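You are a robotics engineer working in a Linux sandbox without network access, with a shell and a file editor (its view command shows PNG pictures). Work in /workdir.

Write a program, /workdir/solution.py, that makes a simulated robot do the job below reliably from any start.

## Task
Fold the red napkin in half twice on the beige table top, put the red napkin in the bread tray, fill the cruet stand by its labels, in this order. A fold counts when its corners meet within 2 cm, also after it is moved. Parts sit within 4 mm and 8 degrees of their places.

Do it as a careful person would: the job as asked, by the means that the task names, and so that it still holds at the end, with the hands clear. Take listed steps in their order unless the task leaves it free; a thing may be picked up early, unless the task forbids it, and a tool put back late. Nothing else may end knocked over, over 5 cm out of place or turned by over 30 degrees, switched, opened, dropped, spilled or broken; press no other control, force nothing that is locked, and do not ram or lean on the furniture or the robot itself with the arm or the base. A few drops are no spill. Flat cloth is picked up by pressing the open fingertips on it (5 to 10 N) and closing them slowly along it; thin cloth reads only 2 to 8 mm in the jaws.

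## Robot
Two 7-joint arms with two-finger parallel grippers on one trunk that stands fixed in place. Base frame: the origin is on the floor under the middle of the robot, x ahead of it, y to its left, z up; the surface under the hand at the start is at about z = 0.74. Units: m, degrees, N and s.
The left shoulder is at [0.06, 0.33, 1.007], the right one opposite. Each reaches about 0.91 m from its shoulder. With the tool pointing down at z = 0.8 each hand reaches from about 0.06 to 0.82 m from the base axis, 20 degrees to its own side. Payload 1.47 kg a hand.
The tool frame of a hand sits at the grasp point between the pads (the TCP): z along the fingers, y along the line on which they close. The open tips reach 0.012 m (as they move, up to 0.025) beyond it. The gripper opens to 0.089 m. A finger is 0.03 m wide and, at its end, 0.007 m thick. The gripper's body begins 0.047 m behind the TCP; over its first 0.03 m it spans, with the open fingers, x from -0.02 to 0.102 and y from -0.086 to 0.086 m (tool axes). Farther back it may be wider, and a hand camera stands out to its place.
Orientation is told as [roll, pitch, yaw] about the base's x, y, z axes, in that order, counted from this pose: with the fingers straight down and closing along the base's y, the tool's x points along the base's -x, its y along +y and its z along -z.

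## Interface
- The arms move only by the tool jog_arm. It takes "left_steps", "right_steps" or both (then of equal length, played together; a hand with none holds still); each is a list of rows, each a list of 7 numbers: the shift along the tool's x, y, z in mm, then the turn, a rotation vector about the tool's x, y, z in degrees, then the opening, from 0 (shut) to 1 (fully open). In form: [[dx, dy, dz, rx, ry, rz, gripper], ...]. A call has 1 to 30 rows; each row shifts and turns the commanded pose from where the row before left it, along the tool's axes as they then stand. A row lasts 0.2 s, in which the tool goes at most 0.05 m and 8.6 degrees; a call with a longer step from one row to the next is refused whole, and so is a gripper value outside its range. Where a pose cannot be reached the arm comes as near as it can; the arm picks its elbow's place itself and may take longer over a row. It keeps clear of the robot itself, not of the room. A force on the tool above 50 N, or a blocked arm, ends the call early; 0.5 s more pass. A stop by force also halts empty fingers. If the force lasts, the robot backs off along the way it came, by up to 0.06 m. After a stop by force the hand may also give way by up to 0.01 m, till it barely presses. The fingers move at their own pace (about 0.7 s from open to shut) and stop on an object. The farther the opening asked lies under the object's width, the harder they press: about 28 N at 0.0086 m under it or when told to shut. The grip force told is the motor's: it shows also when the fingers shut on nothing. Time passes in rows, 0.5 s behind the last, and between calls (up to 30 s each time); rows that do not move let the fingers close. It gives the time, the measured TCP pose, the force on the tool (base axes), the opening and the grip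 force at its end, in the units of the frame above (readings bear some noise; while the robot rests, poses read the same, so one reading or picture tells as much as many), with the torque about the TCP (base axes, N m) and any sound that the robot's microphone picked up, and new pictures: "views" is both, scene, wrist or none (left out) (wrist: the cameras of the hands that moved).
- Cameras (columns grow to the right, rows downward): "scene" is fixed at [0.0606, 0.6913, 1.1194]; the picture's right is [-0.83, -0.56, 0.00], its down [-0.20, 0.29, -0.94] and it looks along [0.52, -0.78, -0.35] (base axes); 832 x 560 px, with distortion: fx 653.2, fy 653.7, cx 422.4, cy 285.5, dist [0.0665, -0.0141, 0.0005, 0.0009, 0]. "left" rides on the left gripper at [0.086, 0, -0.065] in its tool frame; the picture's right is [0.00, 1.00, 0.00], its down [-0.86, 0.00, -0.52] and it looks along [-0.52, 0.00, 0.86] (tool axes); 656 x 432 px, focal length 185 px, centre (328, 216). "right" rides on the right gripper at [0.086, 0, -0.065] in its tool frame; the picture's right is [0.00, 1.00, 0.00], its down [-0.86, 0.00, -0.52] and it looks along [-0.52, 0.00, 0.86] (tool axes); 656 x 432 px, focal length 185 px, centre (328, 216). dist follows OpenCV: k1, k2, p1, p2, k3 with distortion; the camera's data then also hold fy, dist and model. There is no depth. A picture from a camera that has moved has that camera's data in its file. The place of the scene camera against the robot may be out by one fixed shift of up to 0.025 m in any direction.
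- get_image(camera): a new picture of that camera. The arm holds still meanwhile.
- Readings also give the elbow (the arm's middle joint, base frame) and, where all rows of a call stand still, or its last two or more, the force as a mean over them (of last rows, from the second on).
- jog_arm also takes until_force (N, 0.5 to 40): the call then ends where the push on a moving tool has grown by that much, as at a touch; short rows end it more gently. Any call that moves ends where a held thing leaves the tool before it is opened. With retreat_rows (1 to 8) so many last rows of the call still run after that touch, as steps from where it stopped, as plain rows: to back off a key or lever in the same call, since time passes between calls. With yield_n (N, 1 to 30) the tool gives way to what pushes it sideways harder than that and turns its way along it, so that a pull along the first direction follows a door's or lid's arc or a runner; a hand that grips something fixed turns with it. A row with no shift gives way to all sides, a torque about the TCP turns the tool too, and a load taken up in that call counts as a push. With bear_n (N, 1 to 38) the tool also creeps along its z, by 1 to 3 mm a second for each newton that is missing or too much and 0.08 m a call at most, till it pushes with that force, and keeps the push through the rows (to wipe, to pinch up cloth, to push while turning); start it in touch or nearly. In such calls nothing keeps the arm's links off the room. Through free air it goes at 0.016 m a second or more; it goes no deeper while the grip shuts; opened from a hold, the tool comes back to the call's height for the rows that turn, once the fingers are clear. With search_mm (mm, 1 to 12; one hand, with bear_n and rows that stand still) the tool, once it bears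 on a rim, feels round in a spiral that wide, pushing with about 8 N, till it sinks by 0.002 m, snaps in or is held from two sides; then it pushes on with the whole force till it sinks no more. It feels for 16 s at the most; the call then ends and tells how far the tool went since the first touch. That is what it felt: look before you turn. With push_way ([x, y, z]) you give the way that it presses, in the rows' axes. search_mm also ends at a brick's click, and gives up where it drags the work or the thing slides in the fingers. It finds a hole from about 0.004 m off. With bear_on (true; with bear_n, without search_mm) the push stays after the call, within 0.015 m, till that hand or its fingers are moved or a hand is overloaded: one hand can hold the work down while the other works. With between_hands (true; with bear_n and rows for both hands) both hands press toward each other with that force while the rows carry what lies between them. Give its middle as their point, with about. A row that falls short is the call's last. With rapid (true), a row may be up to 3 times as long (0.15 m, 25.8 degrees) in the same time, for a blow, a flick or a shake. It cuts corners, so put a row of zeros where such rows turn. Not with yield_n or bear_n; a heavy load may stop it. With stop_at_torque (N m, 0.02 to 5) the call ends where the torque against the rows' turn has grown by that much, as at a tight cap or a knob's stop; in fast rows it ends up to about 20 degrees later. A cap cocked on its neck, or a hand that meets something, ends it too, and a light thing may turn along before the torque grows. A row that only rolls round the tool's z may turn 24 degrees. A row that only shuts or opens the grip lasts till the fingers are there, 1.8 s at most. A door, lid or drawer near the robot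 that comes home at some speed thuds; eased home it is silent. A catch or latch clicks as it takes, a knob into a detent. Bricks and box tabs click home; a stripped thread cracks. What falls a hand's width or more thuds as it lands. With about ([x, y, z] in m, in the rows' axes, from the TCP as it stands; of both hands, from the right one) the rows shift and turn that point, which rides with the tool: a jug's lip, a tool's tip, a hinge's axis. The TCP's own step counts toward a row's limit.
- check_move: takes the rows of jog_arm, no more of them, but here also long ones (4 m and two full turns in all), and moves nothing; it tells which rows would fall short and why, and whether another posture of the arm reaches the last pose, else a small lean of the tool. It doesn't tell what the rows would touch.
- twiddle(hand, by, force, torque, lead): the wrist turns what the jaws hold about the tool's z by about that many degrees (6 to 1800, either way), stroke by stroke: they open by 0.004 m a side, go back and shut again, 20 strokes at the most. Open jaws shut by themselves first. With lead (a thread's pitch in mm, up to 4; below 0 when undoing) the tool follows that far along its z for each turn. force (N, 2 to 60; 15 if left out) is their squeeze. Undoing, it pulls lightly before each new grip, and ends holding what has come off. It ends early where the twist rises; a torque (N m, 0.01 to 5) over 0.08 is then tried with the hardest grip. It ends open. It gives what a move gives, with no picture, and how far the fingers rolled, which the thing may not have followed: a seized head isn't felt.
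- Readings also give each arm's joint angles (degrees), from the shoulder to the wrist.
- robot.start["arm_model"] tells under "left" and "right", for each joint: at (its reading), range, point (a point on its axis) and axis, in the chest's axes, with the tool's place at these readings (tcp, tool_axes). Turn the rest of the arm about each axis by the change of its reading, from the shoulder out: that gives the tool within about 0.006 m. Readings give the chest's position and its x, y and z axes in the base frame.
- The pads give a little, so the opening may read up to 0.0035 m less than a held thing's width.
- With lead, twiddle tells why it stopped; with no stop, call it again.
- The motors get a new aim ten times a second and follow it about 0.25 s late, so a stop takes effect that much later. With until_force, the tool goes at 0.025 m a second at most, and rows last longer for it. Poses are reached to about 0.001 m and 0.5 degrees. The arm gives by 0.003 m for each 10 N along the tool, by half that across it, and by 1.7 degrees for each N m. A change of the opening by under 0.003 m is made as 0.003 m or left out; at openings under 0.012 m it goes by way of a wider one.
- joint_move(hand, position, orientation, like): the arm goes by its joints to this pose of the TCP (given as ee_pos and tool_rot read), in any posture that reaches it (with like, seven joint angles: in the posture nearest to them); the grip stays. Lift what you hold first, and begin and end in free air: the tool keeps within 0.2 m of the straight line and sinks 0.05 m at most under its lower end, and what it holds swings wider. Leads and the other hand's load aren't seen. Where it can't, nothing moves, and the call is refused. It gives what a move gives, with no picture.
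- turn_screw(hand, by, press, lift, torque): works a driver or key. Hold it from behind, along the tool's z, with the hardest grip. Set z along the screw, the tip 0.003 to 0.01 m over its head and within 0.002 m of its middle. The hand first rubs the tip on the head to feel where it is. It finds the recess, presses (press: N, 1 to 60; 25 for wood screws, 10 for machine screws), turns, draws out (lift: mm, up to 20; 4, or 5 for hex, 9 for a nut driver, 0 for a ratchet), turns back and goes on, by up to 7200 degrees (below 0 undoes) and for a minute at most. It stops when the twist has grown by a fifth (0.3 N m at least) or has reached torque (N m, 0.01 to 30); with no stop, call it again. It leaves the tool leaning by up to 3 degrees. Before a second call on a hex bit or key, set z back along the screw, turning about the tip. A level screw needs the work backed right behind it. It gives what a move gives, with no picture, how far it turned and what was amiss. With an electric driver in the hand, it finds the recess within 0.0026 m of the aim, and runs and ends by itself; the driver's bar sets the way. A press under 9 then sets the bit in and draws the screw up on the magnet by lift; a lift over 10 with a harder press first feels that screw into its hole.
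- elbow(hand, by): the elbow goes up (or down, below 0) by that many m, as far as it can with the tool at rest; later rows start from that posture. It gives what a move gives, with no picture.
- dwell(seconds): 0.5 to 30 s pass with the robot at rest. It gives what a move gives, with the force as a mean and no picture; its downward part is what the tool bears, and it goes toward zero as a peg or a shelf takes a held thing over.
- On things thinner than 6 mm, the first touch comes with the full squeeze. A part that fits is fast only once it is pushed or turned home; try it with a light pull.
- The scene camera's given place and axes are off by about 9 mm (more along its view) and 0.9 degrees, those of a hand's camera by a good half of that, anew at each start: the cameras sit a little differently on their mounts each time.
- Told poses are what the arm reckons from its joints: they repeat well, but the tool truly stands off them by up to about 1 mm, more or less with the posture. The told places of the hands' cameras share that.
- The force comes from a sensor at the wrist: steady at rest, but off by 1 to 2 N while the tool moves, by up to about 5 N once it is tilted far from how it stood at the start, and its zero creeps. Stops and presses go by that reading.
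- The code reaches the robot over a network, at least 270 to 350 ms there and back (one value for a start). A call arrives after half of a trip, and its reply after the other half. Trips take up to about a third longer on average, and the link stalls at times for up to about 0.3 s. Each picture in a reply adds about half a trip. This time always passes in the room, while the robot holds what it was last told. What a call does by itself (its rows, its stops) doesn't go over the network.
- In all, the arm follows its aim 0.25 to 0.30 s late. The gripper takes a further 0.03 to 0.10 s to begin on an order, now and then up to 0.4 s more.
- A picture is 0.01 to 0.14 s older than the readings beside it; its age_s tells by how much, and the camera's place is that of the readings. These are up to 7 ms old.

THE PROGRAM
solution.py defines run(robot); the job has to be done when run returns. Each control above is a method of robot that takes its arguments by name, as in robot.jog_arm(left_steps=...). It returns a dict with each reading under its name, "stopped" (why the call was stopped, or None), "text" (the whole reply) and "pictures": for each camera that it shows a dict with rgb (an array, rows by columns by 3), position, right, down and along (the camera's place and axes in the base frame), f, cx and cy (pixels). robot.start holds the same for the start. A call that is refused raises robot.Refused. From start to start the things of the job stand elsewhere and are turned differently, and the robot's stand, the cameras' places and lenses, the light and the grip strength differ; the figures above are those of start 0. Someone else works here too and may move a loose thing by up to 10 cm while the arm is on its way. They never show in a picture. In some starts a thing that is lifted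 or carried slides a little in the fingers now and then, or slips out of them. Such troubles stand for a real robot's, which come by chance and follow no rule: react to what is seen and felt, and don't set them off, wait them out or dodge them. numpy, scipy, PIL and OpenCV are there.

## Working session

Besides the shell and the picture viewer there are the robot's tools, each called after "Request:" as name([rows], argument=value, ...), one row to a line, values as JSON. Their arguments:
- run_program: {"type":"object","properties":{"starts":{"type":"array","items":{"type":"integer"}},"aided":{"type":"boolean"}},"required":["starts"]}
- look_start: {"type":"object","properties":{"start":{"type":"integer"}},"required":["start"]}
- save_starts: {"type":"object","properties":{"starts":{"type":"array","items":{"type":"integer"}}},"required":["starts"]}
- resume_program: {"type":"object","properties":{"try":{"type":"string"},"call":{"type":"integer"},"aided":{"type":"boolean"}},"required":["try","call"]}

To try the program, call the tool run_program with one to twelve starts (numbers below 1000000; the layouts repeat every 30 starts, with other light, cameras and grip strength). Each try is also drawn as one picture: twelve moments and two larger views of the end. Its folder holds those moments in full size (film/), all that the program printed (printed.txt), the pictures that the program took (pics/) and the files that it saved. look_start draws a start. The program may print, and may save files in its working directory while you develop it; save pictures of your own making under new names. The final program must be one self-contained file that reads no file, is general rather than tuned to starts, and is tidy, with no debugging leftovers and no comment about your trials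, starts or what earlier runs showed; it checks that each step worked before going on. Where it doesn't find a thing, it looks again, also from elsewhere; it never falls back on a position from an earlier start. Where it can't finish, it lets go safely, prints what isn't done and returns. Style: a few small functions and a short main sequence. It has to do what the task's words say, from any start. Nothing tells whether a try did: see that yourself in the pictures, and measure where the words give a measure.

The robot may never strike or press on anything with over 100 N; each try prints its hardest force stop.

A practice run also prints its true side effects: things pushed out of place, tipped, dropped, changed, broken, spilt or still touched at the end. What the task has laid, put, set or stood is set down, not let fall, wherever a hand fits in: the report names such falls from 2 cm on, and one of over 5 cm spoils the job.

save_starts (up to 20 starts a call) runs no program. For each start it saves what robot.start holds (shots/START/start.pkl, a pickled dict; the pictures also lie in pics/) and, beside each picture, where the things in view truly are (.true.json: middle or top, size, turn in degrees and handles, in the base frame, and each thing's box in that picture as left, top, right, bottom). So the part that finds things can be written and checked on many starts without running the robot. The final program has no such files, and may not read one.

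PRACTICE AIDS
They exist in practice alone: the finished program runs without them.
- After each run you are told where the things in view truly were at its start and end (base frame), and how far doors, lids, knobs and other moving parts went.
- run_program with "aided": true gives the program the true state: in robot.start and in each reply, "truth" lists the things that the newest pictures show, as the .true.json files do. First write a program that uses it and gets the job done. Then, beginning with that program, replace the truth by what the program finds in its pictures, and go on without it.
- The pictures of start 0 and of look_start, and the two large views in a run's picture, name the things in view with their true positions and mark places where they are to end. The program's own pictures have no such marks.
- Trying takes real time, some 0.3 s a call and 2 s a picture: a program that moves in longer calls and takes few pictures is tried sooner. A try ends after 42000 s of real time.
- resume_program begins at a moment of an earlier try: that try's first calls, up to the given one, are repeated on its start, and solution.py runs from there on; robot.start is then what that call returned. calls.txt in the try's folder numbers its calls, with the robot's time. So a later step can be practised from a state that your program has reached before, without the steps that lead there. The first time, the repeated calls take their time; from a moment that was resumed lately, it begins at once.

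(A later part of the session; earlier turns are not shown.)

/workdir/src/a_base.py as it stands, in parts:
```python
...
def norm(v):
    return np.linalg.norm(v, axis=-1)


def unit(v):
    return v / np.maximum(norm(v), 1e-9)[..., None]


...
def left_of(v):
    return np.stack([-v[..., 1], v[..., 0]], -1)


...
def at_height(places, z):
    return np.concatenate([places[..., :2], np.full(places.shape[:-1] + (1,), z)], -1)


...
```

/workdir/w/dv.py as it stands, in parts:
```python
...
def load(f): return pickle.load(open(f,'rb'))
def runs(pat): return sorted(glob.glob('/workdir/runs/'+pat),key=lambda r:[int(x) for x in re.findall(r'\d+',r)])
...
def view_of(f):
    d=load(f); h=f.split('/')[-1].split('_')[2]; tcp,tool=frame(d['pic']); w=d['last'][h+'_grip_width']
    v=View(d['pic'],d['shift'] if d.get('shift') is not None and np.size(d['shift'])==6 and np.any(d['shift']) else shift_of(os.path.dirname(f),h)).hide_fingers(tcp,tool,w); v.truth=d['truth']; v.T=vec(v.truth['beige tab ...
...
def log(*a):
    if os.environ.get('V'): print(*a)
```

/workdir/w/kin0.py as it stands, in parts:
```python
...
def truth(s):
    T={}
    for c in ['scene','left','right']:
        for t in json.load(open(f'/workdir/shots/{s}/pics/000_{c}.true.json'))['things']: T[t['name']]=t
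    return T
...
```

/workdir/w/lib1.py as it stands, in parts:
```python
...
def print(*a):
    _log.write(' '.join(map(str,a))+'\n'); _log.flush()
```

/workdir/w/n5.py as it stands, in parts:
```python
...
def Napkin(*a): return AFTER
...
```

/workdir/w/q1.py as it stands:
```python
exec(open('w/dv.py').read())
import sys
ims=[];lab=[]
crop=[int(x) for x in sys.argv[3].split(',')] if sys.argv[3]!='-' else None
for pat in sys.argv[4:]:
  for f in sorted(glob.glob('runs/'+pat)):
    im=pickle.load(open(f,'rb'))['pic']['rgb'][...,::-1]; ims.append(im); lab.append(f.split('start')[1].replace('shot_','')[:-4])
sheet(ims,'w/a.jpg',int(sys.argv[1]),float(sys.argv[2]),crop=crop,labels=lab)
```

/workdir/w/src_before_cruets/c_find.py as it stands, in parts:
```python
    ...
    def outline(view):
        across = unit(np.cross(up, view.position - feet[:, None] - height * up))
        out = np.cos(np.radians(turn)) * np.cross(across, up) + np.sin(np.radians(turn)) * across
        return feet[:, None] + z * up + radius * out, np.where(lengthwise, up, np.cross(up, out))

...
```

```bash
cd /workdir && grep -nE "^ROUND|^pair|STOP|targets|SHORT" runs/030_start650/log.txt | sed -n 5,40p | cut -c1-210; echo; grep -nE "^ROUND|^pair|STOP" runs/030_start641/log.txt | sed -n 6,12p | cut -c1-260; for d in runs/030*; do grep -oE "^#[0-9]+ t[0-9.]+ wall[0-9]+" $d/log.txt | tail -1; done | tr '\n' ';'
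```

```text
31:pair True False [ 0.5   0.19  0.77 53.98  0.    0.  ] [ 0.35 -0.02  0.77 53.98  0.    0.  ]
39:ROUND 2 call 58 area 1.012 [0.312 0.306 0.317 0.319] [0.004 0.017 0.003 0.011]
41:pair True False [ 0.25  0.3   0.76 88.59  0.74 29.99] [  0.24   0.03   0.77 -91.41   0.     0.  ]
49:ROUND 3 call 69 area 1.019 [0.319 0.318 0.308 0.323] [0.003 0.012 0.003 0.006]
51:pair True False [ 0.25  0.3   0.76 87.45  1.33 29.97] [ 0.24  0.02  0.77 87.45  0.    0.  ]
57:targets [[0.469, 0.209], [0.237, 0.171]] span 0.235 -0.088 [-0.098 -0.034]
62:targets [[0.467, 0.21], [0.236, 0.172]] span 0.234 -0.089 [-0.096 -0.033]
69:ROUND 0 call 90 area 1.011 [0.323 0.324 0.28  0.33 ] [0.003 0.012 0.028 0.001]
71:pair True False [0.53 0.04 0.77 1.8  0.   0.  ] [0.23 0.03 0.77 1.8  0.   0.  ]
79:ROUND 1 call 101 area 0.975 [0.3   0.332 0.3   0.321] [0.004 0.    0.006 0.013]
81:pair True False [ 0.25  0.31  0.76 86.06  2.06 29.93] [  0.23   0.03   0.77 -93.94   0.     0.  ]
82:  #102 t258.1 STOP stopped in row 9 (left hand): the force on the tool passed its limit at 70 N (the readings
83:ROUND 2 call 106 area 0.978 [0.299 0.332 0.305 0.324] [0.004 0.001 0.006 0.011]
85:pair True False [ 0.49  0.03  0.77 -1.32  0.    0.  ] [ 0.23  0.04  0.77 -1.32  0.    0.  ]
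88:  #110 t274.0 STOP stopped in row 2 (right hand): the arm was blocked; the commanded pose is now the measured
92:  #112 t276.1 STOP stopped in row 2 (right hand): the arm was blocked (forearm on something outside); the com
95:  #114 t281.7 STOP stopped in row 2 (right hand): the arm was blocked (forearm on something outside); the com
96:ROUND 3 call 117 area 0.954 [0.296 0.301 0.323 0.297] [0.006 0.02  0.009 0.013]
98:pair True False [ 0.24  0.3   0.76 87.2   1.46 29.96] [  0.22   0.04   0.77 -92.8    0.     0.  ]
99:  #118 t289.7 STOP stopped in row 9 (left hand): the force on the tool passed its limit at 60 N (the readings
100:ROUND 4 call 122 area 0.958 [0.295 0.298 0.308 0.321] [0.009 0.016 0.007 0.011]
102:pair True False [ 0.25  0.31  0.76 85.11  2.56 29.89] [  0.23   0.03   0.77 -94.89   0.     0.  ]
110:ROUND 5 call 133 area 0.961 [0.283 0.307 0.325 0.319] [0.009 0.013 0.01  0.01 ]
112:pair True False [ 0.52  0.33  0.77 85.72  0.    0.  ] [  0.5    0.05   0.77 -94.28   0.     0.  ]
120:ROUND 6 call 144 area 0.903 [0.273 0.308 0.326 0.321] [0.004 0.001 0.007 0.001]
122:pair True False [ 0.24  0.28  0.77 95.51 -2.11 21.9 ] [  0.26  -0.     0.77 -84.49   0.     0.  ]
130:ROUND 7 call 155 area 0.944 [0.289 0.305 0.315 0.326] [0.002 0.015 0.008 0.008]
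132:pair True False [ 0.52  0.33  0.77 84.8   0.    0.  ] [  0.5    0.05   0.77 -95.2    0.     0.  ]
175:  #207 t487.5 STOP stopped in row 12 (right hand): the force on the tool changed by as much as was asked; the
185:  #223 t520.4 STOP stopped in row 13 (left hand): the force on the tool changed by as much as was asked; the 
195:  #237 t548.4 STOP stopped in row 14 (left hand): the force on the tool changed by as much as was asked; the 
205:  #251 t579.8 STOP stopped in row 14 (left hand): the force on the tool changed by as much as was asked; the 
215:  #265 t609.4 STOP stopped in row 13 (left hand): the force on the tool changed by as much as was asked; the 

32:pair True False [ 0.49  0.17  0.77 57.63  0.    0.  ] [ 0.34 -0.07  0.77 57.63  0.    0.  ]
40:ROUND 2 call 58 area 0.947 [0.291 0.323 0.304 0.315] [0.001 0.016 0.004 0.004]
42:pair True False [ 0.25  0.26  0.77 90.33 -0.13 22.  ] [  0.25  -0.02   0.77 -89.67   0.     0.  ]
43:  #60 t158.0 STOP stopped in row 16 (left hand): the force on the tool passed its limit at 51 N (the reading
44:  #63 t170.5 STOP stopped in row 1 (left hand): the held thing left the tool; the commanded pose is now the 
47:ROUND 3 call 69 area 0.893 [0.299 0.324 0.268 0.311] [0.001 0.015 0.004 0.   ]
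49:pair True False [ 0.25  0.25  0.77 88.72  0.34 15.  ] [  0.24  -0.03   0.77 -91.28   0.     0.  ]
#220 t482.1 wall3421;#195 t431.5 wall4407;#150 t347.4 wall1143;#263 t605.9 wall3863;#168 t341.5 wall3770;#247 t554.2 wall5628;#239 t605.0 wall3671;#257 t627.4 wall4515;#211 t440.8 wall2629;#286 t650.7 wall4249;#248 t606.3 wall3831;
```

```bash
cd /workdir && grep -n "def second_fold" -A22 w/f_cloth_026.py | cut -c1-200; python3 w/g1.py '026*' | cut -c1-100 | grep -E "^0|near|hang|laid" | head -40; for r in 027 028 029; do for d in runs/$r*; do grep -E "^ROUND [0-9]" $d/log.txt | awk '{printf "%d ", $6*100}'; echo -n "| "; done; echo; done
```

```text
292:def second_fold(rig, scene, napkin, hem_way):
293-    """Lift both layers by the line that halves the hems, and lay them down doubled; returns the way of the open end."""
294-    along = heading(wrap(bearing(hem_way) + 90, 0, 180))
295-    near, far = napkin.corner(hem_way - along), napkin.corner(hem_way + along)
296-    along = unit(far - near)
297-    ends = napkin.crossings((near + far) / 2 + 0.004 * along, left_of(along))
298-    goal = bearing(along) + 90
299-    poses, line, holds = edge_holds(rig, ends, 0, goal, 0.019, (0, 8) if hem_way[1] > 0 else (-8, 0))
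300-    if not pinch(rig, poses, 2):
301-        return None
302-    end = ends.mean(0) + (np.clip(0.62 - scene.table[0], -0.03, 0.05) - 0.04) * along
303-    lay(rig, widened(holds, 0.003), (line, line), end, -1, SIDE / 2, 0.002)
304-    let_go(rig, holds)
305-    return along
306-
307-
308-def put_in_tray(rig, scene, napkin, hem_way, open_way):
309-    """Lift the folded napkin by all layers of its open end, beside the corners, and lay it in the tray.
310-
311-    It hangs askew from that grip, so the hand comes down turned against the tray by as much.
312-    """
313-    opening, _, margin, _ = PINCHES[4]
314-    stack, other = napkin.corner(open_way + hem_way), napkin.corner(open_way - hem_way)
026_start128
   -: near[-5 9 ] far[-0 12 ]
   pinched: near[-2 5 ] far[-4 6 ]
   hang(64): fT[ 23 -37 32 ] nB[-11 9 3 ] nT[ -2 -45 15 ]
   laid(77): fT[-28 -43 0 ] nB[-32 14 0 ] nT[-34 -62 0 ]
   hang: near[ 59 -50 ] far[-137 -76 ]
   laid: near[ 64 -47 ] far[-205 -7 ]
   tray: near[ 63 -47 ] far[-204 -2 ]
026_start139
   -: near[4 6 ] far[ 7 10 ]
   pinched: near[7 4 ] far[1 9 ]
   hang(187): fT[  -9 -150 32 ] nB[-123 -5 3 ] nT[ -26 -145 13 ]
   laid(193): fT[ -53 -186 5 ] nB[-126 -34 0 ] nT[ -40 -180 0 ]
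   pinched: near[  32 -132 ] far[-102 -178 ]
   hang: near[-114 -29 ] far[ 28 -68 ]
   laid: near[-205 24 ] far[-60 -21 ]
   tray: near[-236 23 ] far[-84 -4 ]
026_start158
   -: near[-15 -34 ] far[ -9 -29 ]
   pinched: near[  7 -47 ] far[ -4 -31 ]
   hang(102): fT[ 16 -46 2 ] nB[-21 50 7 ] nT[-18 3 8 ]
   laid(102): fT[  4 -49 0 ] nB[-15 52 0 ] nT[-25 1 0 ]
026_start165
   -: near[  5 -18 ] far[ 5 10 ]
   pinched: near[  4 -18 ] far[ 9 15 ]
   -: near[  4 -18 ] far[ 9 15 ]
   pinched: near[  3 -18 ] far[ 9 20 ]
   hang(81): fT[ -8 63 -46 ] nB[-26 7 -19 ] nT[-35 59 -43 ]
   laid(90): fT[37 70 9 ] nB[-11 -7 0 ] nT[30 70 1 ]
   hang(66): fT[-48 29 -2 ] nB[ 8 -3 13 ] nT[-31 12 -7 ]
   laid(70): fT[-54 -25 -1 ] nB[13 -6 7 ] nT[-44 -38 0 ]
026_start169
   -: near[-5 -2 ] far[ 8 -1 ]
   pinched: near[-5 -4 ] far[-2 -1 ]
   hang: near[  80 -190 ] far[ 28 -67 ]
   laid(200): fT[  5 -56 -4 ] nB[-47 135 -5 ] nT[  7 -57 -5 ]
   -: near[  52 -195 ] far[  1 -60 ]
   stack0: near[  52 -195 ] far[  1 -60 ]
   stack1: near[  52 -195 ] far[  1 -60 ]
   hang: near[ 152 -142 ] far[-90 -3 ]
20 38 89 100 | 20 29 72 87 86 103 | 22 33 31 61 100 | 20 37 80 96 97 95 100 | 20 41 100 | 21 42 53 65 96 91 89 | 21 42 99 100 | 20 33 74 95 98 | 22 36 64 80 101 102 | 21 50 48 69 80 99 | 20 50 103 | 22 33 64 103 | 
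21 48 62 101 102 | 19 45 101 101 | 21 36 37 75 100 88 102 | 20 46 99 | 20 48 98 99 | 22 33 63 72 86 89 102 97 | 21 42 88 102 | 21 44 100 100 | 21 36 70 29 54 81 99 99 101 | 21 58 95 96 101 100 | 20 45 93 91 99 | 21 33 69 98 99 99 98 | 
| | | | | | | | | | | | 
```

```bash
cd /workdir && sed -n 85,95p runs/030_start650/log.txt | cut -c1-200; grep -n "^#\|^ *[0-9]" runs/030_start650/calls.txt | sed -n 107,115p | cut -c1-200; python3 w/q1.py 4 0.6 - '030_start650/shot_0[67]*_half.pkl' '030_start650/shot_10*_hang.pkl' '030_start650/shot_0[78]*_hang.pkl'
```

```text
pair True False [ 0.49  0.03  0.77 -1.32  0.    0.  ] [ 0.23  0.04  0.77 -1.32  0.    0.  ]
#109 t272.8 wall2270 pinched left [ 0.492  0.047  0.782 -1.4   -0.197  0.105] q [ 44.  25. -11. 118.   7.  38.  27.] F [0.1, -0.3, -1.0] w 0.0021
#109 t272.8 wall2270 pinched right [ 0.228  0.054  0.784 -1.199  0.304  0.194] q [ 172.  -37. -106.  136.  -53.   46.  106.] F [-0.1, -0.2, 0.9] w 0.0021
  #110 t274.0 STOP stopped in row 2 (right hand): the arm was blocked; the commanded pose is now the measured
#111 t274.0 wall2292 hang left [ 0.494  0.048  0.79  -1.101  0.296 -0.206] q [ 43.  24. -10. 118.   7.  39.  27.] F [1.7, 0.1, 3.3] w 0.0021
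#111 t274.0 wall2292 hang right [ 0.226  0.054  0.788 -1.099  0.506  0.29 ] q [ 171.  -36. -105.  136.  -53.   47.  105.] F [-0.5, 0.0, 0.8] w 0.0021
  NAP hang [[0.209, 0.042, 0.758], [0.239, 0.318, 0.741], [0.543, 0.326, 0.741], [0.48, 0.038, 0.742]] top 0.777 mm [272 278 295 304 369 439]
  #112 t276.1 STOP stopped in row 2 (right hand): the arm was blocked (forearm on something outside); the com
#112 t276.1 wall2314 laid left [ 0.482  0.059  0.796  2.4    0.004 -0.1  ] q [ 44.  21. -12. 121.   7.  39.  30.] F [1.4, -0.1, 0.5] w 0.0021
#112 t276.1 wall2314 laid right [0.22  0.059 0.799 3.204 0.56  0.732] q [ 170.  -36. -102.  136.  -52.   48.  102.] F [0.2, 0.0, 1.3] w 0.0021
  #114 t281.7 STOP stopped in row 2 (right hand): the arm was blocked (forearm on something outside); the com
107:107 267.4 s jog_arm
108:108 271.6 s jog_arm
109:109 272.8 s jog_arm
110:110 274.0 s jog_arm
111:111 274.4 s get_image
112:112 276.1 s jog_arm
113:113 279.5 s jog_arm
114:114 281.7 s jog_arm
115:115 285.1 s jog_arm
```

View /workdir/w/a.jpg

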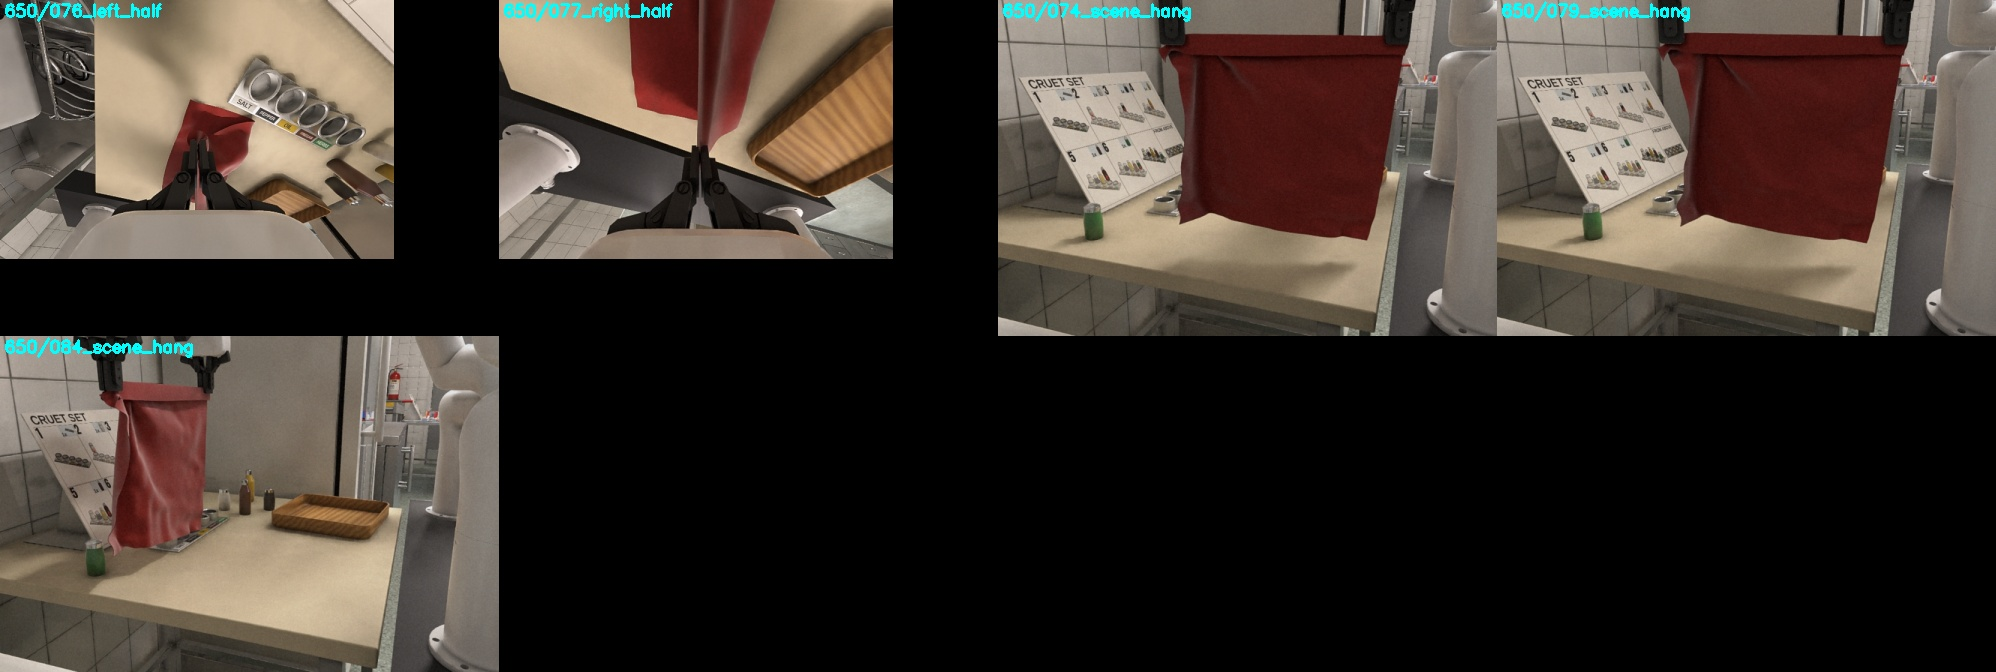

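```bash
cd /workdir && for d in runs/030*; do echo -n "$(basename $d | cut -c10-): "; for h in left right; do grep -E " pinched $h " $d/log.txt | sed -E 's/.* q \[([^]]*)\].*/\1/' | awk '{printf "%d ", $3}'; echo -n " / "; done; echo; done; grep -E "^pair|^ROUND|NAP" runs/030_start633/log.txt | sed -n 9,34p | sed 's/top.*//; s/  */ /g' | cut -c1-170
```

```text
630: 1 13 15 25 26 29 24 18  / 17 0 -1 2 -3 3 12 6  / 
631: 2 4 1 0 10 1 0 0 2 4  / 11 13 4 16 5 -1 -4 16 5 4  / 
632:  /  / 
633: 9 25 9 4 20 16 10 23  / 17 4 4 -1 10 -31 -31 -24  / 
635: 4 9 -7 -6 -3 -9 -10  / 2 6 3 -1 14 5 0  / 
639: 14 4 1 3 10 15 13 11 10 2  / -4 -2 -5 0 0 8 -22 -9 -15 0  / 
641: -9 13 39 36 22 36 7 40  / -5 0 -7 -4 -6 -47 -47 -39  / 
643: 18 -15 19 -20 36 -27 4 -5  / 0 4 13 10 8 6 13 3  / 
647: 8 9 2 2 1  / -3 16 -7 17 0  / 
650: -4 13 39 29 -16 -11 10 -30 2 -36  / 5 2 -15 -17 -13 -106 -64 -51 -83 -62  / 
652:  /  / 
655: -21 9 42 12 36 14 41 40  / -8 -6 -18 -22 -13 -14 -81 -72  / 
pair True False [ 0.36 0.27 0.77 142.5 0. 0. ] [ 0.58 0.11 0.77 -37.5 0. 0. ]
 NAP hang [[0.297, 0.279, 1.038], [0.298, -0.047, 1.04], [0.248, -0.043, 0.757], [0.286, 0.259, 0.759]] 
ROUND 2 call 70 area 0.94 [0.297 0.315 0.324 0.315] [0.001 0.003 0.008 0.007]
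 NAP [[0.649, 0.275, 0.741], [0.622, -0.031, 0.741], [0.319, -0.055, 0.741], [0.327, 0.267, 0.742]] 
pair True False [ 0.35 0.25 0.77 89.3 0. 0. ] [ 0.34 -0.04 0.77 -90.7 0. 0. ]
 NAP hang [[0.708, 0.289, 0.751], [0.701, -0.032, 0.76], [0.674, -0.041, 1.033], [0.681, 0.283, 1.046]] 
ROUND 3 call 81 area 1.016 [0.323 0.327 0.31 0.316] [0.004 0.001 0.003 0.013]
 NAP [[0.652, 0.295, 0.747], [0.644, -0.029, 0.757], [0.321, -0.04, 0.741], [0.341, 0.289, 0.744]] 
pair True False [ 0.63 0.27 0.77 88.72 0. 0. ] [ 0.63 -0.02 0.77 -91.28 0. 0. ]
 NAP hang [[0.296, 0.283, 1.033], [0.29, -0.032, 1.061], [0.269, -0.044, 0.755], [0.25, 0.277, 0.77]] 
ROUND 4 call 92 area 0.968 [0.301 0.316 0.31 0.318] [0.003 0.001 0.007 0.012]
 NAP [[0.649, 0.282, 0.741], [0.627, -0.022, 0.755], [0.318, -0.05, 0.741], [0.325, 0.278, 0.747]] 
pair True False [ 0.61 -0.02 0.77 1.27 0. 0. ] [ 0.34 -0.03 0.77 1.27 0. 0. ]
 NAP hang [[0.296, 0.273, 0.741], [0.288, 0.284, 1.04], [0.288, -0.036, 1.046], [0.263, -0.038, 0.759]] 
ROUND 5 call 103 area 0.93 [0.32 0.306 0.271 0.308] [0.017 0.007 0.003 0.013]
 NAP [[0.387, 0.266, 0.741], [0.614, 0.286, 0.752], [0.647, -0.036, 0.741], [0.32, -0.035, 0.749]] 
pair True False [ 0.38 0.26 0.77 83.19 0. 0. ] [ 0.34 -0.02 0.77 -96.81 0. 0. ]
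 NAP hang [[0.68, 0.268, 1.05], [0.706, 0.313, 0.815], [0.697, -0.001, 0.757], [0.679, -0.035, 1.053]] 
ROUND 6 call 114 area 0.882 [0.316 0.307 0.265 0.314] [0.007 0.007 0.001 0.003]
 NAP [[0.349, 0.268, 0.741], [0.585, 0.319, 0.747], [0.652, 0.0, 0.741], [0.333, -0.037, 0.745]] 
pair True False [ 0.59 0.28 0.77 98.48 0. 0. ] [ 0.63 0.02 0.77 -81.52 0. 0. ]
 NAP hang [[0.269, 0.295, 0.775], [0.293, 0.289, 1.06], [0.297, -0.027, 1.038], [0.263, -0.019, 0.761]] 
ROUND 7 call 125 area 0.966 [0.317 0.314 0.296 0.314] [0.01 0.005 0.005 0.011]
 NAP [[0.341, 0.301, 0.756], [0.63, 0.292, 0.755], [0.647, -0.029, 0.741], [0.325, -0.019, 0.753]] 
pair True False [ 0.63 -0.01 0.77 -2.29 0. 0. ] [ 0.34 0. 0.77 -2.29 0. 0. ]
 NAP hang [[0.29, -0.037, 0.767], [0.268, 0.267, 0.772], [0.296, 0.286, 1.038], [0.289, -0.039, 1.063]] 
```

```bash
cd /workdir && python3 w/q1.py 4 0.9 150,0,700,480 '030_start633/shot_*_hang.pkl' 2>&1 | tail -1; cat w/sheet.py | head -20
```

```text
import cv2,sys,numpy as np
def sheet(paths,out,cols,scale=1.0,crop=None,labels=None):
    ims=[]
    for i,p in enumerate(paths):
        im=cv2.imread(p) if isinstance(p,str) else p
        if crop: im=im[crop[1]:crop[3],crop[0]:crop[2]]
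        im=cv2.resize(im,None,fx=scale,fy=scale,interpolation=cv2.INTER_AREA if scale<1 else cv2.INTER_CUBIC)
        im=im.copy()
        if labels: cv2.putText(im,str(labels[i]),(4,16),0,0.55,(255,255,0),2)
        ims.append(im)
    h=max(i.shape[0] for i in ims); w=max(i.shape[1] for i in ims)
    rows=(len(ims)+cols-1)//cols
    S=np.zeros((rows*h,cols*w,3),np.uint8)
    for k,im in enumerate(ims):
        S[k//cols*h:k//cols*h+im.shape[0],k%cols*w:k%cols*w+im.shape[1]]=im
    cv2.imwrite(out,S)
```

View /workdir/w/a.jpg

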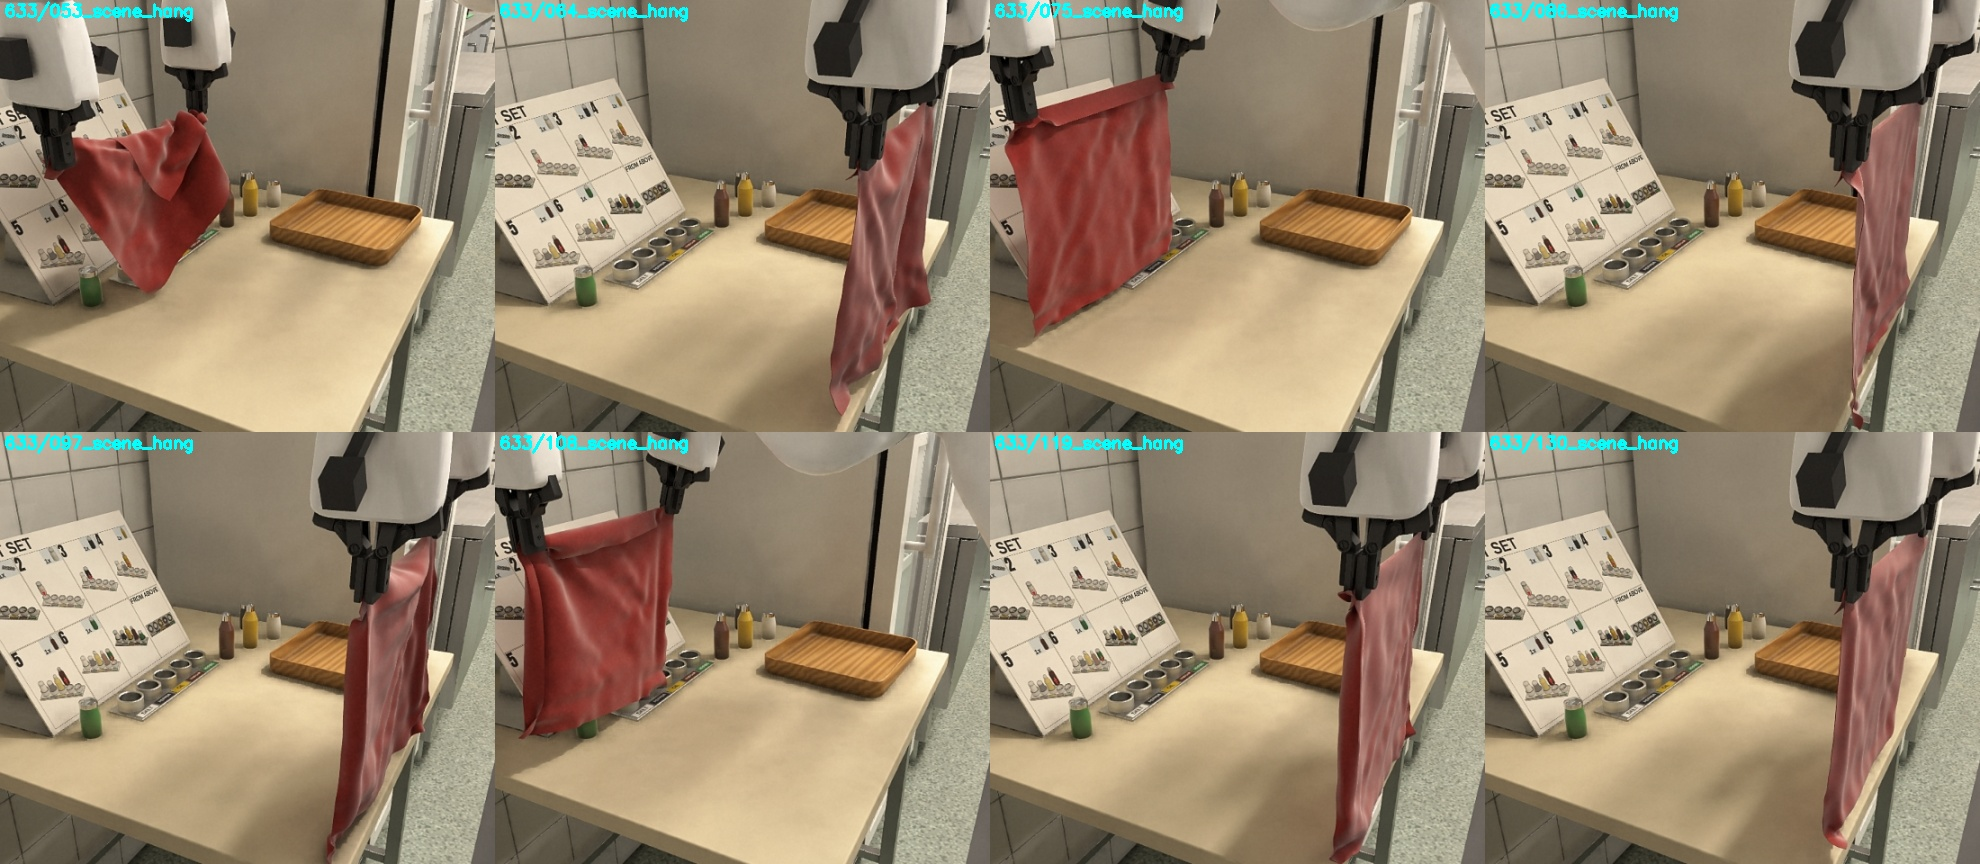

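```bash
cd /workdir && cat > w/g2.py <<'E'
exec(open('w/dv.py').read())
import ast
rows=[]
def ideal(n):
    corners,normals,levels=n.corners(),[],[]
    for a,b in zip(corners,np.roll(corners,-1,0)):
        ends=n.outline[norm(n.outline-(a+np.outer([.25,.75],b-a))[:,None]).argmin(1)]
        normals.append(left_of(unit(ends[1]-ends[0]))); levels.append(normals[-1]@ends[0])
    return np.array([np.linalg.lstsq([normals[i-1],normals[i]],[levels[i-1],levels[i]])[0] for i in range(4)])
for run in runs('027*')+runs('028*')+runs('029*')+runs('030*'):
    if run[-3:] in ('641','655'): continue
    L=open(run+'/log.txt').read().split('\n'); R=[]
    for i,l in enumerate(L):
        m=re.match(r'ROUND (\w+) call (\d+) area ([\d.]+)',l)
        if m:
            fs=sorted(glob.glob(f'{run}/shot_{int(m[2])-1:03d}_left*')+glob.glob(f'{run}/shot_{int(m[2]):03d}_right*'))
            R.append(dict(k=m[1],area=float(m[3]),fs=fs,pair=None,w=[]))
        elif l.startswith('pair') and R and R[-1]['pair'] is None:
            a=re.findall(r'\[([^]]*)\]',l)
            if len(a)==2: R[-1]['pair']=(l.split()[1]=='True',[np.array(x.split(),float) for x in a])
        elif ' pinched ' in l and R and len(R[-1]['w'])<2:
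            R[-1]['w'].append(float(l.split()[-1])); R[-1].setdefault('pp',[]).append(np.array(re.findall(r'\[([^]]*)\]',l)[0].split(),float))
    for r in R:
        if len(r['fs'])==2:
            vs=[view_of(f) for f in r['fs']]; r['c']=np.array(vs[-1].truth['red napkin']['own_corners']); r['T']=vs[0].T
            try: r['n']=Napkin(vs,r['T']+(-.175,.17))
            except Failed: continue
            r['flaw']=norm(r['c'][:,None]-at_height(ideal(r['n']),.741)).min(1); r['outline']=r['n'].outline; del r['n']
    rows.append((run.split('/')[-1],R))
pickle.dump(rows,open('w/rounds.pkl','wb')); print(sum(len(R) for _,R in rows))
E
python3 w/g2.py && cat > w/g3.py <<'E'
exec(open('w/dv.py').read())
rows=load('w/rounds.pkl'); out=[]; free=[]
for name,R in rows:
    for a,b in zip(R,R[1:]):
        if 'flaw' in a and 'flaw' in b and a['pair'] and a['pair'][0] and b['area']>.85 and b['k'].isdigit() and b['k']!='0' and len(a['w'])==2:
            P=np.array([p[:2] for p in a['pp']]); held=[]
            for j in (0,1):
                al=unit(P[1-j]-P[j]); i=norm(a['c'][:,:2]-P[j]).argmin(); d=P[j]-a['c'][i,:2]
                if norm(d)<.07: held.append(i); out.append((1e3*d@al,1e3*abs(d@left_of(al)),1e4*a['w'][j],1e3*a['flaw'][i]*(a['area']>.85),1e3*b['flaw'][i],int(name[:3]),int(name.split('start')[1]),a['area']))
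            for i in set(range(4))-set(held): free.append((1e3*a['flaw'][i] if a['area']>.85 else -1,1e3*b['flaw'][i],int(name[:3])))
o=np.array(out); print(len(o))
for nm,col,edges in (('inset',0,(-30,0,8,12,16,20,25,70)),('depth',1,(0,20,30,35,40,45,70)),('w',2,(0,22,26,35,200)),('flaw before',3,(-1,.01,6,10,15,25,200)),('run',5,(26,27,28,29,30))):
    print(nm,*[f'({a},{b}]: n{(m:=(o[:,col]>a)&(o[:,col]<=b)).sum()} med{np.median(o[m,4]):.0f} >12:{(o[m,4]>12).mean():.2f} |' for a,b in zip(edges,edges[1:]) if ((o[:,col]>a)&(o[:,col]<=b)).any()])
f=np.array(free)
print('free',*[f'({a},{b}]: n{(m:=(f[:,0]>a)&(f[:,0]<=b)).sum()} med{np.median(f[m,1]):.0f} >12:{(f[m,1]>12).mean():.2f} |' for a,b in zip((-2,0,6,12,25),(0,6,12,25,200))])
print('free by run',*[f'{r}: n{(m:=(f[:,2]==r)).sum()} med{np.median(f[m,1]):.0f} >12:{(f[m,1]>12).mean():.2f} |' for r in (27,28,30)])
E
python3 w/g3.py
```

```text
239
126
inset (-30,0]: n7 med24 >12:0.86 | (0,8]: n2 med38 >12:1.00 | (8,12]: n5 med24 >12:0.80 | (12,16]: n25 med6 >12:0.20 | (16,20]: n39 med7 >12:0.28 | (20,25]: n34 med6 >12:0.12 | (25,70]: n12 med11 >12:0.50 |
depth (0,20]: n7 med31 >12:0.86 | (20,30]: n10 med22 >12:0.80 | (30,35]: n6 med15 >12:0.67 | (35,40]: n46 med6 >12:0.22 | (40,45]: n44 med7 >12:0.18 | (45,70]: n13 med6 >12:0.31 |
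w (0,22]: n68 med7 >12:0.25 | (22,26]: n42 med7 >12:0.24 | (26,35]: n7 med24 >12:1.00 | (35,200]: n9 med20 >12:0.67 |
flaw before (-1,0.01]: n60 med8 >12:0.27 | (0.01,6]: n17 med5 >12:0.12 | (6,10]: n20 med6 >12:0.20 | (10,15]: n11 med5 >12:0.18 | (15,25]: n9 med24 >12:0.78 | (25,200]: n9 med37 >12:1.00 |
run (26,27]: n38 med8 >12:0.29 | (27,28]: n39 med7 >12:0.26 | (29,30]: n49 med10 >12:0.39 |
free (-2,0]: n64 med8 >12:0.23 | (0,6]: n21 med5 >12:0.05 | (6,12]: n13 med7 >12:0.08 | (12,25]: n15 med9 >12:0.47 | (25,200]: n17 med13 >12:0.65 |
free by run 27: n38 med6 >12:0.18 | 28: n41 med8 >12:0.29 | 30: n51 med9 >12:0.31 |
```

```bash
cd /workdir; wc -l src/*.py w/x4.py; cat src/a_base.py
```

```text
  184 src/a_base.py
  211 src/b_rig.py
  166 src/c_find.py
  114 src/d_napkin.py
   61 src/dev.py
  272 src/e_cruets.py
  335 src/f_cloth.py
   72 w/x4.py
 1415 total
"""Fold the napkin in half twice, lay it in the bread tray, then fill the cruet stand.

Lengths are in metres and angles in degrees, in the base frame. A hand's pose is
(x, y, z, spin, lean_x, lean_y): spin is the bearing of the camera side of the hand, and
lean is how far the fingers point towards +x and +y instead of straight down.
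"""
import itertools
from collections import namedtuple

import cv2
import numpy as np
from scipy.ndimage import gaussian_filter1d, map_coordinates, maximum_filter1d, minimum_filter1d
from scipy.optimize import least_squares, linear_sum_assignment
from scipy.spatial.transform import Rotation

HANDS = ("left", "right")
TABLE_Z = 0.74
OPEN, FINGERTIP = 0.0887, 0.024
UP, DOWN = np.array([0.0, 0.0, 1.0]), np.diag([-1.0, 1.0, -1.0])


class Failed(Exception):
    """A step could not be finished."""


# ---------------------------------------------------------------- geometry

def vec(*parts):
    return np.hstack(parts).astype(float)


def norm(v):
    return np.linalg.norm(v, axis=-1)


def unit(v):
    return v / np.maximum(norm(v), 1e-9)[..., None]


def heading(angle):
    return np.stack([np.cos(np.radians(angle)), np.sin(np.radians(angle))], -1)


def bearing(v):
    return np.degrees(np.arctan2(v[..., 1], v[..., 0]))


def left_of(v):
    return np.stack([-v[..., 1], v[..., 0]], -1)


def wrap(angle, middle=0, period=360):
    return (angle - middle + period / 2) % period + middle - period / 2


def grid(*ranges):
    return np.stack(np.meshgrid(*ranges, indexing="ij"), -1).reshape(-1, len(ranges))


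def at_height(places, z):
    return np.concatenate([places[..., :2], np.full(places.shape[:-1] + (1,), z)], -1)


def turned(rotvec):
    return Rotation.from_rotvec(np.reshape(rotvec, (-1, 3)), degrees=True).as_matrix().reshape(np.shape(rotvec) + (3,))


def tool_axes(pose):
    """The tool's x, y and z as columns, for one pose or many."""
    spin, lean_x, lean_y = np.moveaxis(pose[..., 3:6], -1, 0)
    return (turned(np.stack([lean_y, -lean_x, 0 * spin], -1))
            @ turned(np.stack([0 * spin, 0 * spin, spin + 180], -1)) @ DOWN)


def box(centre, half, rotvec=(0, 0, 0), rounding=0.0):
    return vec(centre), vec(half), turned(rotvec), rounding


def distance_to(points, boxes):
    """Signed distance from each point to the nearest box."""
    nearest = np.full(points.shape[:-1], 1.0)
    for centre, half, axes, rounding in boxes:
        out = np.abs((points - centre) @ axes) - half
        nearest = np.minimum(nearest, norm(np.maximum(out, 0)) + np.minimum(out.max(-1), 0) - rounding)
    return nearest


def room_for(centres, radii, boxes):
    """Least distance from a set of balls to the boxes."""
    return (distance_to(centres, boxes) - radii).min(-1)


# ---------------------------------------------------------------- kinematics

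FOLDED = vec(30, -45, 0, 90, 0, 135, 90)


class Arm:
    """Kinematics and bulk of one arm; every method works on many postures at once."""

    def __init__(self, start, hand):
        model, chest = start["arm_model"][hand], vec(start["chest position"])
        self.sign = 1 if hand == "left" else -1
        self.points, self.axes = np.array(model["point"]) + chest, unit(np.array(model["axis"]))
        self.tcp, self.tool = model["tcp"] + chest, np.array(model["tool_axes"]).T
        self.zero, self.limits = vec(model["at"]), np.array(model["range"]) + [6, -6]
        self.shoulder = self.points[0]

    def forward(self, joints):
        """TCP, tool axes, and the point and axis of each joint."""
        rot, shift = np.tile(np.eye(3), (len(joints), 1, 1)), np.zeros((len(joints), 3))
        points, axes = [], []
        for point, axis, angle in zip(self.points, self.axes, (joints - self.zero).T):
            points.append(rot @ point + shift)
            axes.append(rot @ axis)
            rot = rot @ turned(np.outer(angle, axis))
            shift = points[-1] - rot @ point
        return rot @ self.tcp + shift, rot @ self.tool, np.stack(points, 1), np.stack(axes, 1)

    def inverse(self, poses, swing):
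        """Joint angles with the third one held at swing, and whether they reach the poses."""
        outward, goal = bearing(poses[:, :2] - self.shoulder[:2]), tool_axes(poses)
        joints = np.tile(vec(0, 15, 0, 95, 0, 60, 0), (len(poses), 1))
        joints[:, 2] = swing
        joints[:, 0] = -self.sign * outward - 0.7 * joints[:, 2]
        joints[:, 6] = self.sign * (poses[:, 3] - outward)
        for _ in range(25):
            tcp, tool, points, axes = self.forward(joints)
            error = np.c_[poses[:, :3] - tcp, 0.3 * Rotation.from_matrix(goal @ tool.mT).as_rotvec()]
            slopes = np.concatenate([np.cross(axes, tcp[:, None] - points), 0.3 * axes], 2)
            slopes[:, 2] = 0
            step = np.degrees(slopes @ np.linalg.solve(slopes.mT @ slopes + 2e-4 * np.eye(6), error[..., None]))[..., 0]
            joints = np.clip(joints + step / np.maximum(1, norm(step) / 30)[:, None], *self.limits.T)
        return joints, (norm(error) < 0.001) & (joints[:, 3] > 30) & (joints[:, 5] > 8)

    def in_reach(self, pose):
        """The pose with the least further lean about the fingertips that the arm needs; low down, both tips stay level."""
        angles, radial = vec(0, 8, -8, 15, -15, 22, -22, 30, -30, 38, -38, 45, -45), unit(pose[:2] - self.shoulder[:2])
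        leans = np.concatenate([np.outer(angles[:9 if pose[2] < 0.79 else 0], heading(pose[3])), np.outer(angles, radial)])
        poses = pose + np.c_[np.zeros((len(leans), 4)), leans]
        poses[:, :3] -= FINGERTIP * (tool_axes(poses)[..., 2] + UP)
        return poses[self.inverse(poses, 0)[1].argmax()]

    def balls(self, joints, opening=OPEN):
        """Centres and radii of balls that cover the arm, with a margin, and its hand."""
        tcp, tool, points, axes = self.forward(joints)
        elbow, wrist = points[:, 3], points[:, 5]
        knee = wrist - axes[:, 4] * ((wrist - elbow) * axes[:, 4]).sum(1, keepdims=True)
        spine = np.stack([elbow, knee, 0.7 * knee + 0.3 * wrist, 0.4 * knee + 0.6 * wrist, wrist], 1)
        links = np.concatenate([spine, spine - 0.08 * axes[:, [3, 3, 3, 5, 5]], points[:, 6:]], 1)
        hand, radii = hand_balls(tcp, tool, opening)
        return np.concatenate([links, hand], 1), np.r_[np.full(links.shape[1], 0.066), radii]

    def clearance(self, joints, opening, boxes):
        return room_for(*self.balls(joints, opening), boxes)

    def route(self, start, goal, boxes):
        """Postures that lead to goal: straight there, or by way of others where that gives more room."""
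        stops = np.array([start, goal, np.r_[goal[:6], start[6]], np.r_[start[:6], goal[6]]]
                         + [vec(base, *FOLDED[1:]) for base in (start[0], FOLDED[0])]
                         + [vec(40, -15, 0, 120, 0, 75, roll) for roll in (start[6], goal[6])])
        legs = np.linspace(stops[:, None] + 0 * stops, stops + 0 * stops[:, None], 12)
        lack = np.maximum(0.02 - self.clearance(legs.reshape(-1, 7), OPEN, boxes), 0).reshape(legs.shape[:3])
        cost = 1 + np.abs(legs[-1] - legs[0]).max(-1) / 90 + 10 * lack.sum(0) + 300 * np.maximum(np.diff(lack, axis=0), 0).sum(0)
        ways = [(0, *between, 1) for count in range(3) for between in itertools.permutations(range(2, len(stops)), count)]
        return stops[list(min(ways, key=lambda way: cost[way[:-1], way[1:]].sum())[1:])]


def hand_balls(tcp, tool, opening):
    """Centres and radii of balls that cover a hand with its camera."""
    finger = [(x, side * (opening / 2 + y), z, r) for x in (-0.011, 0.011) for side in (-1, 1)
              for y, z, r in ((0.004, 0.02, 0.005), (0.004, 0.005, 0.005), (0.018, -0.018, 0.011),
                              (0.025, -0.035, 0.012), (0.03, -0.052, 0.012))]
    body = [(0, y, z, 0.04) for y in (-0.022, 0.022) for z in (-0.105, -0.14)]
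    balls = np.array(finger + body + [(0.086, 0, -0.07, 0.03), (0.06, 0, -0.11, 0.02)])
    return tcp[..., None, :] + balls[:, :3] @ tool.mT, balls[:, 3]


def furniture(table):
    """Keep-out zones round the table's middle: the cabinet, its handle, the mixer and the leaflet."""
    middle = vec(table, TABLE_Z)
    return [box(middle + (0.25, -0.895, 0), (0.5, 0.5, 2)), box(middle + (-0.28, -0.92, 0), (0.04, 0.5, 0.52)),
            box(middle + (-0.1, 0.75, 0), (0.25, 0.3, 0.2)),
            box(middle + (0.235, 0.035, 0.124), (0.17, 0.285, 0.01), (0, -54, 0))]
```

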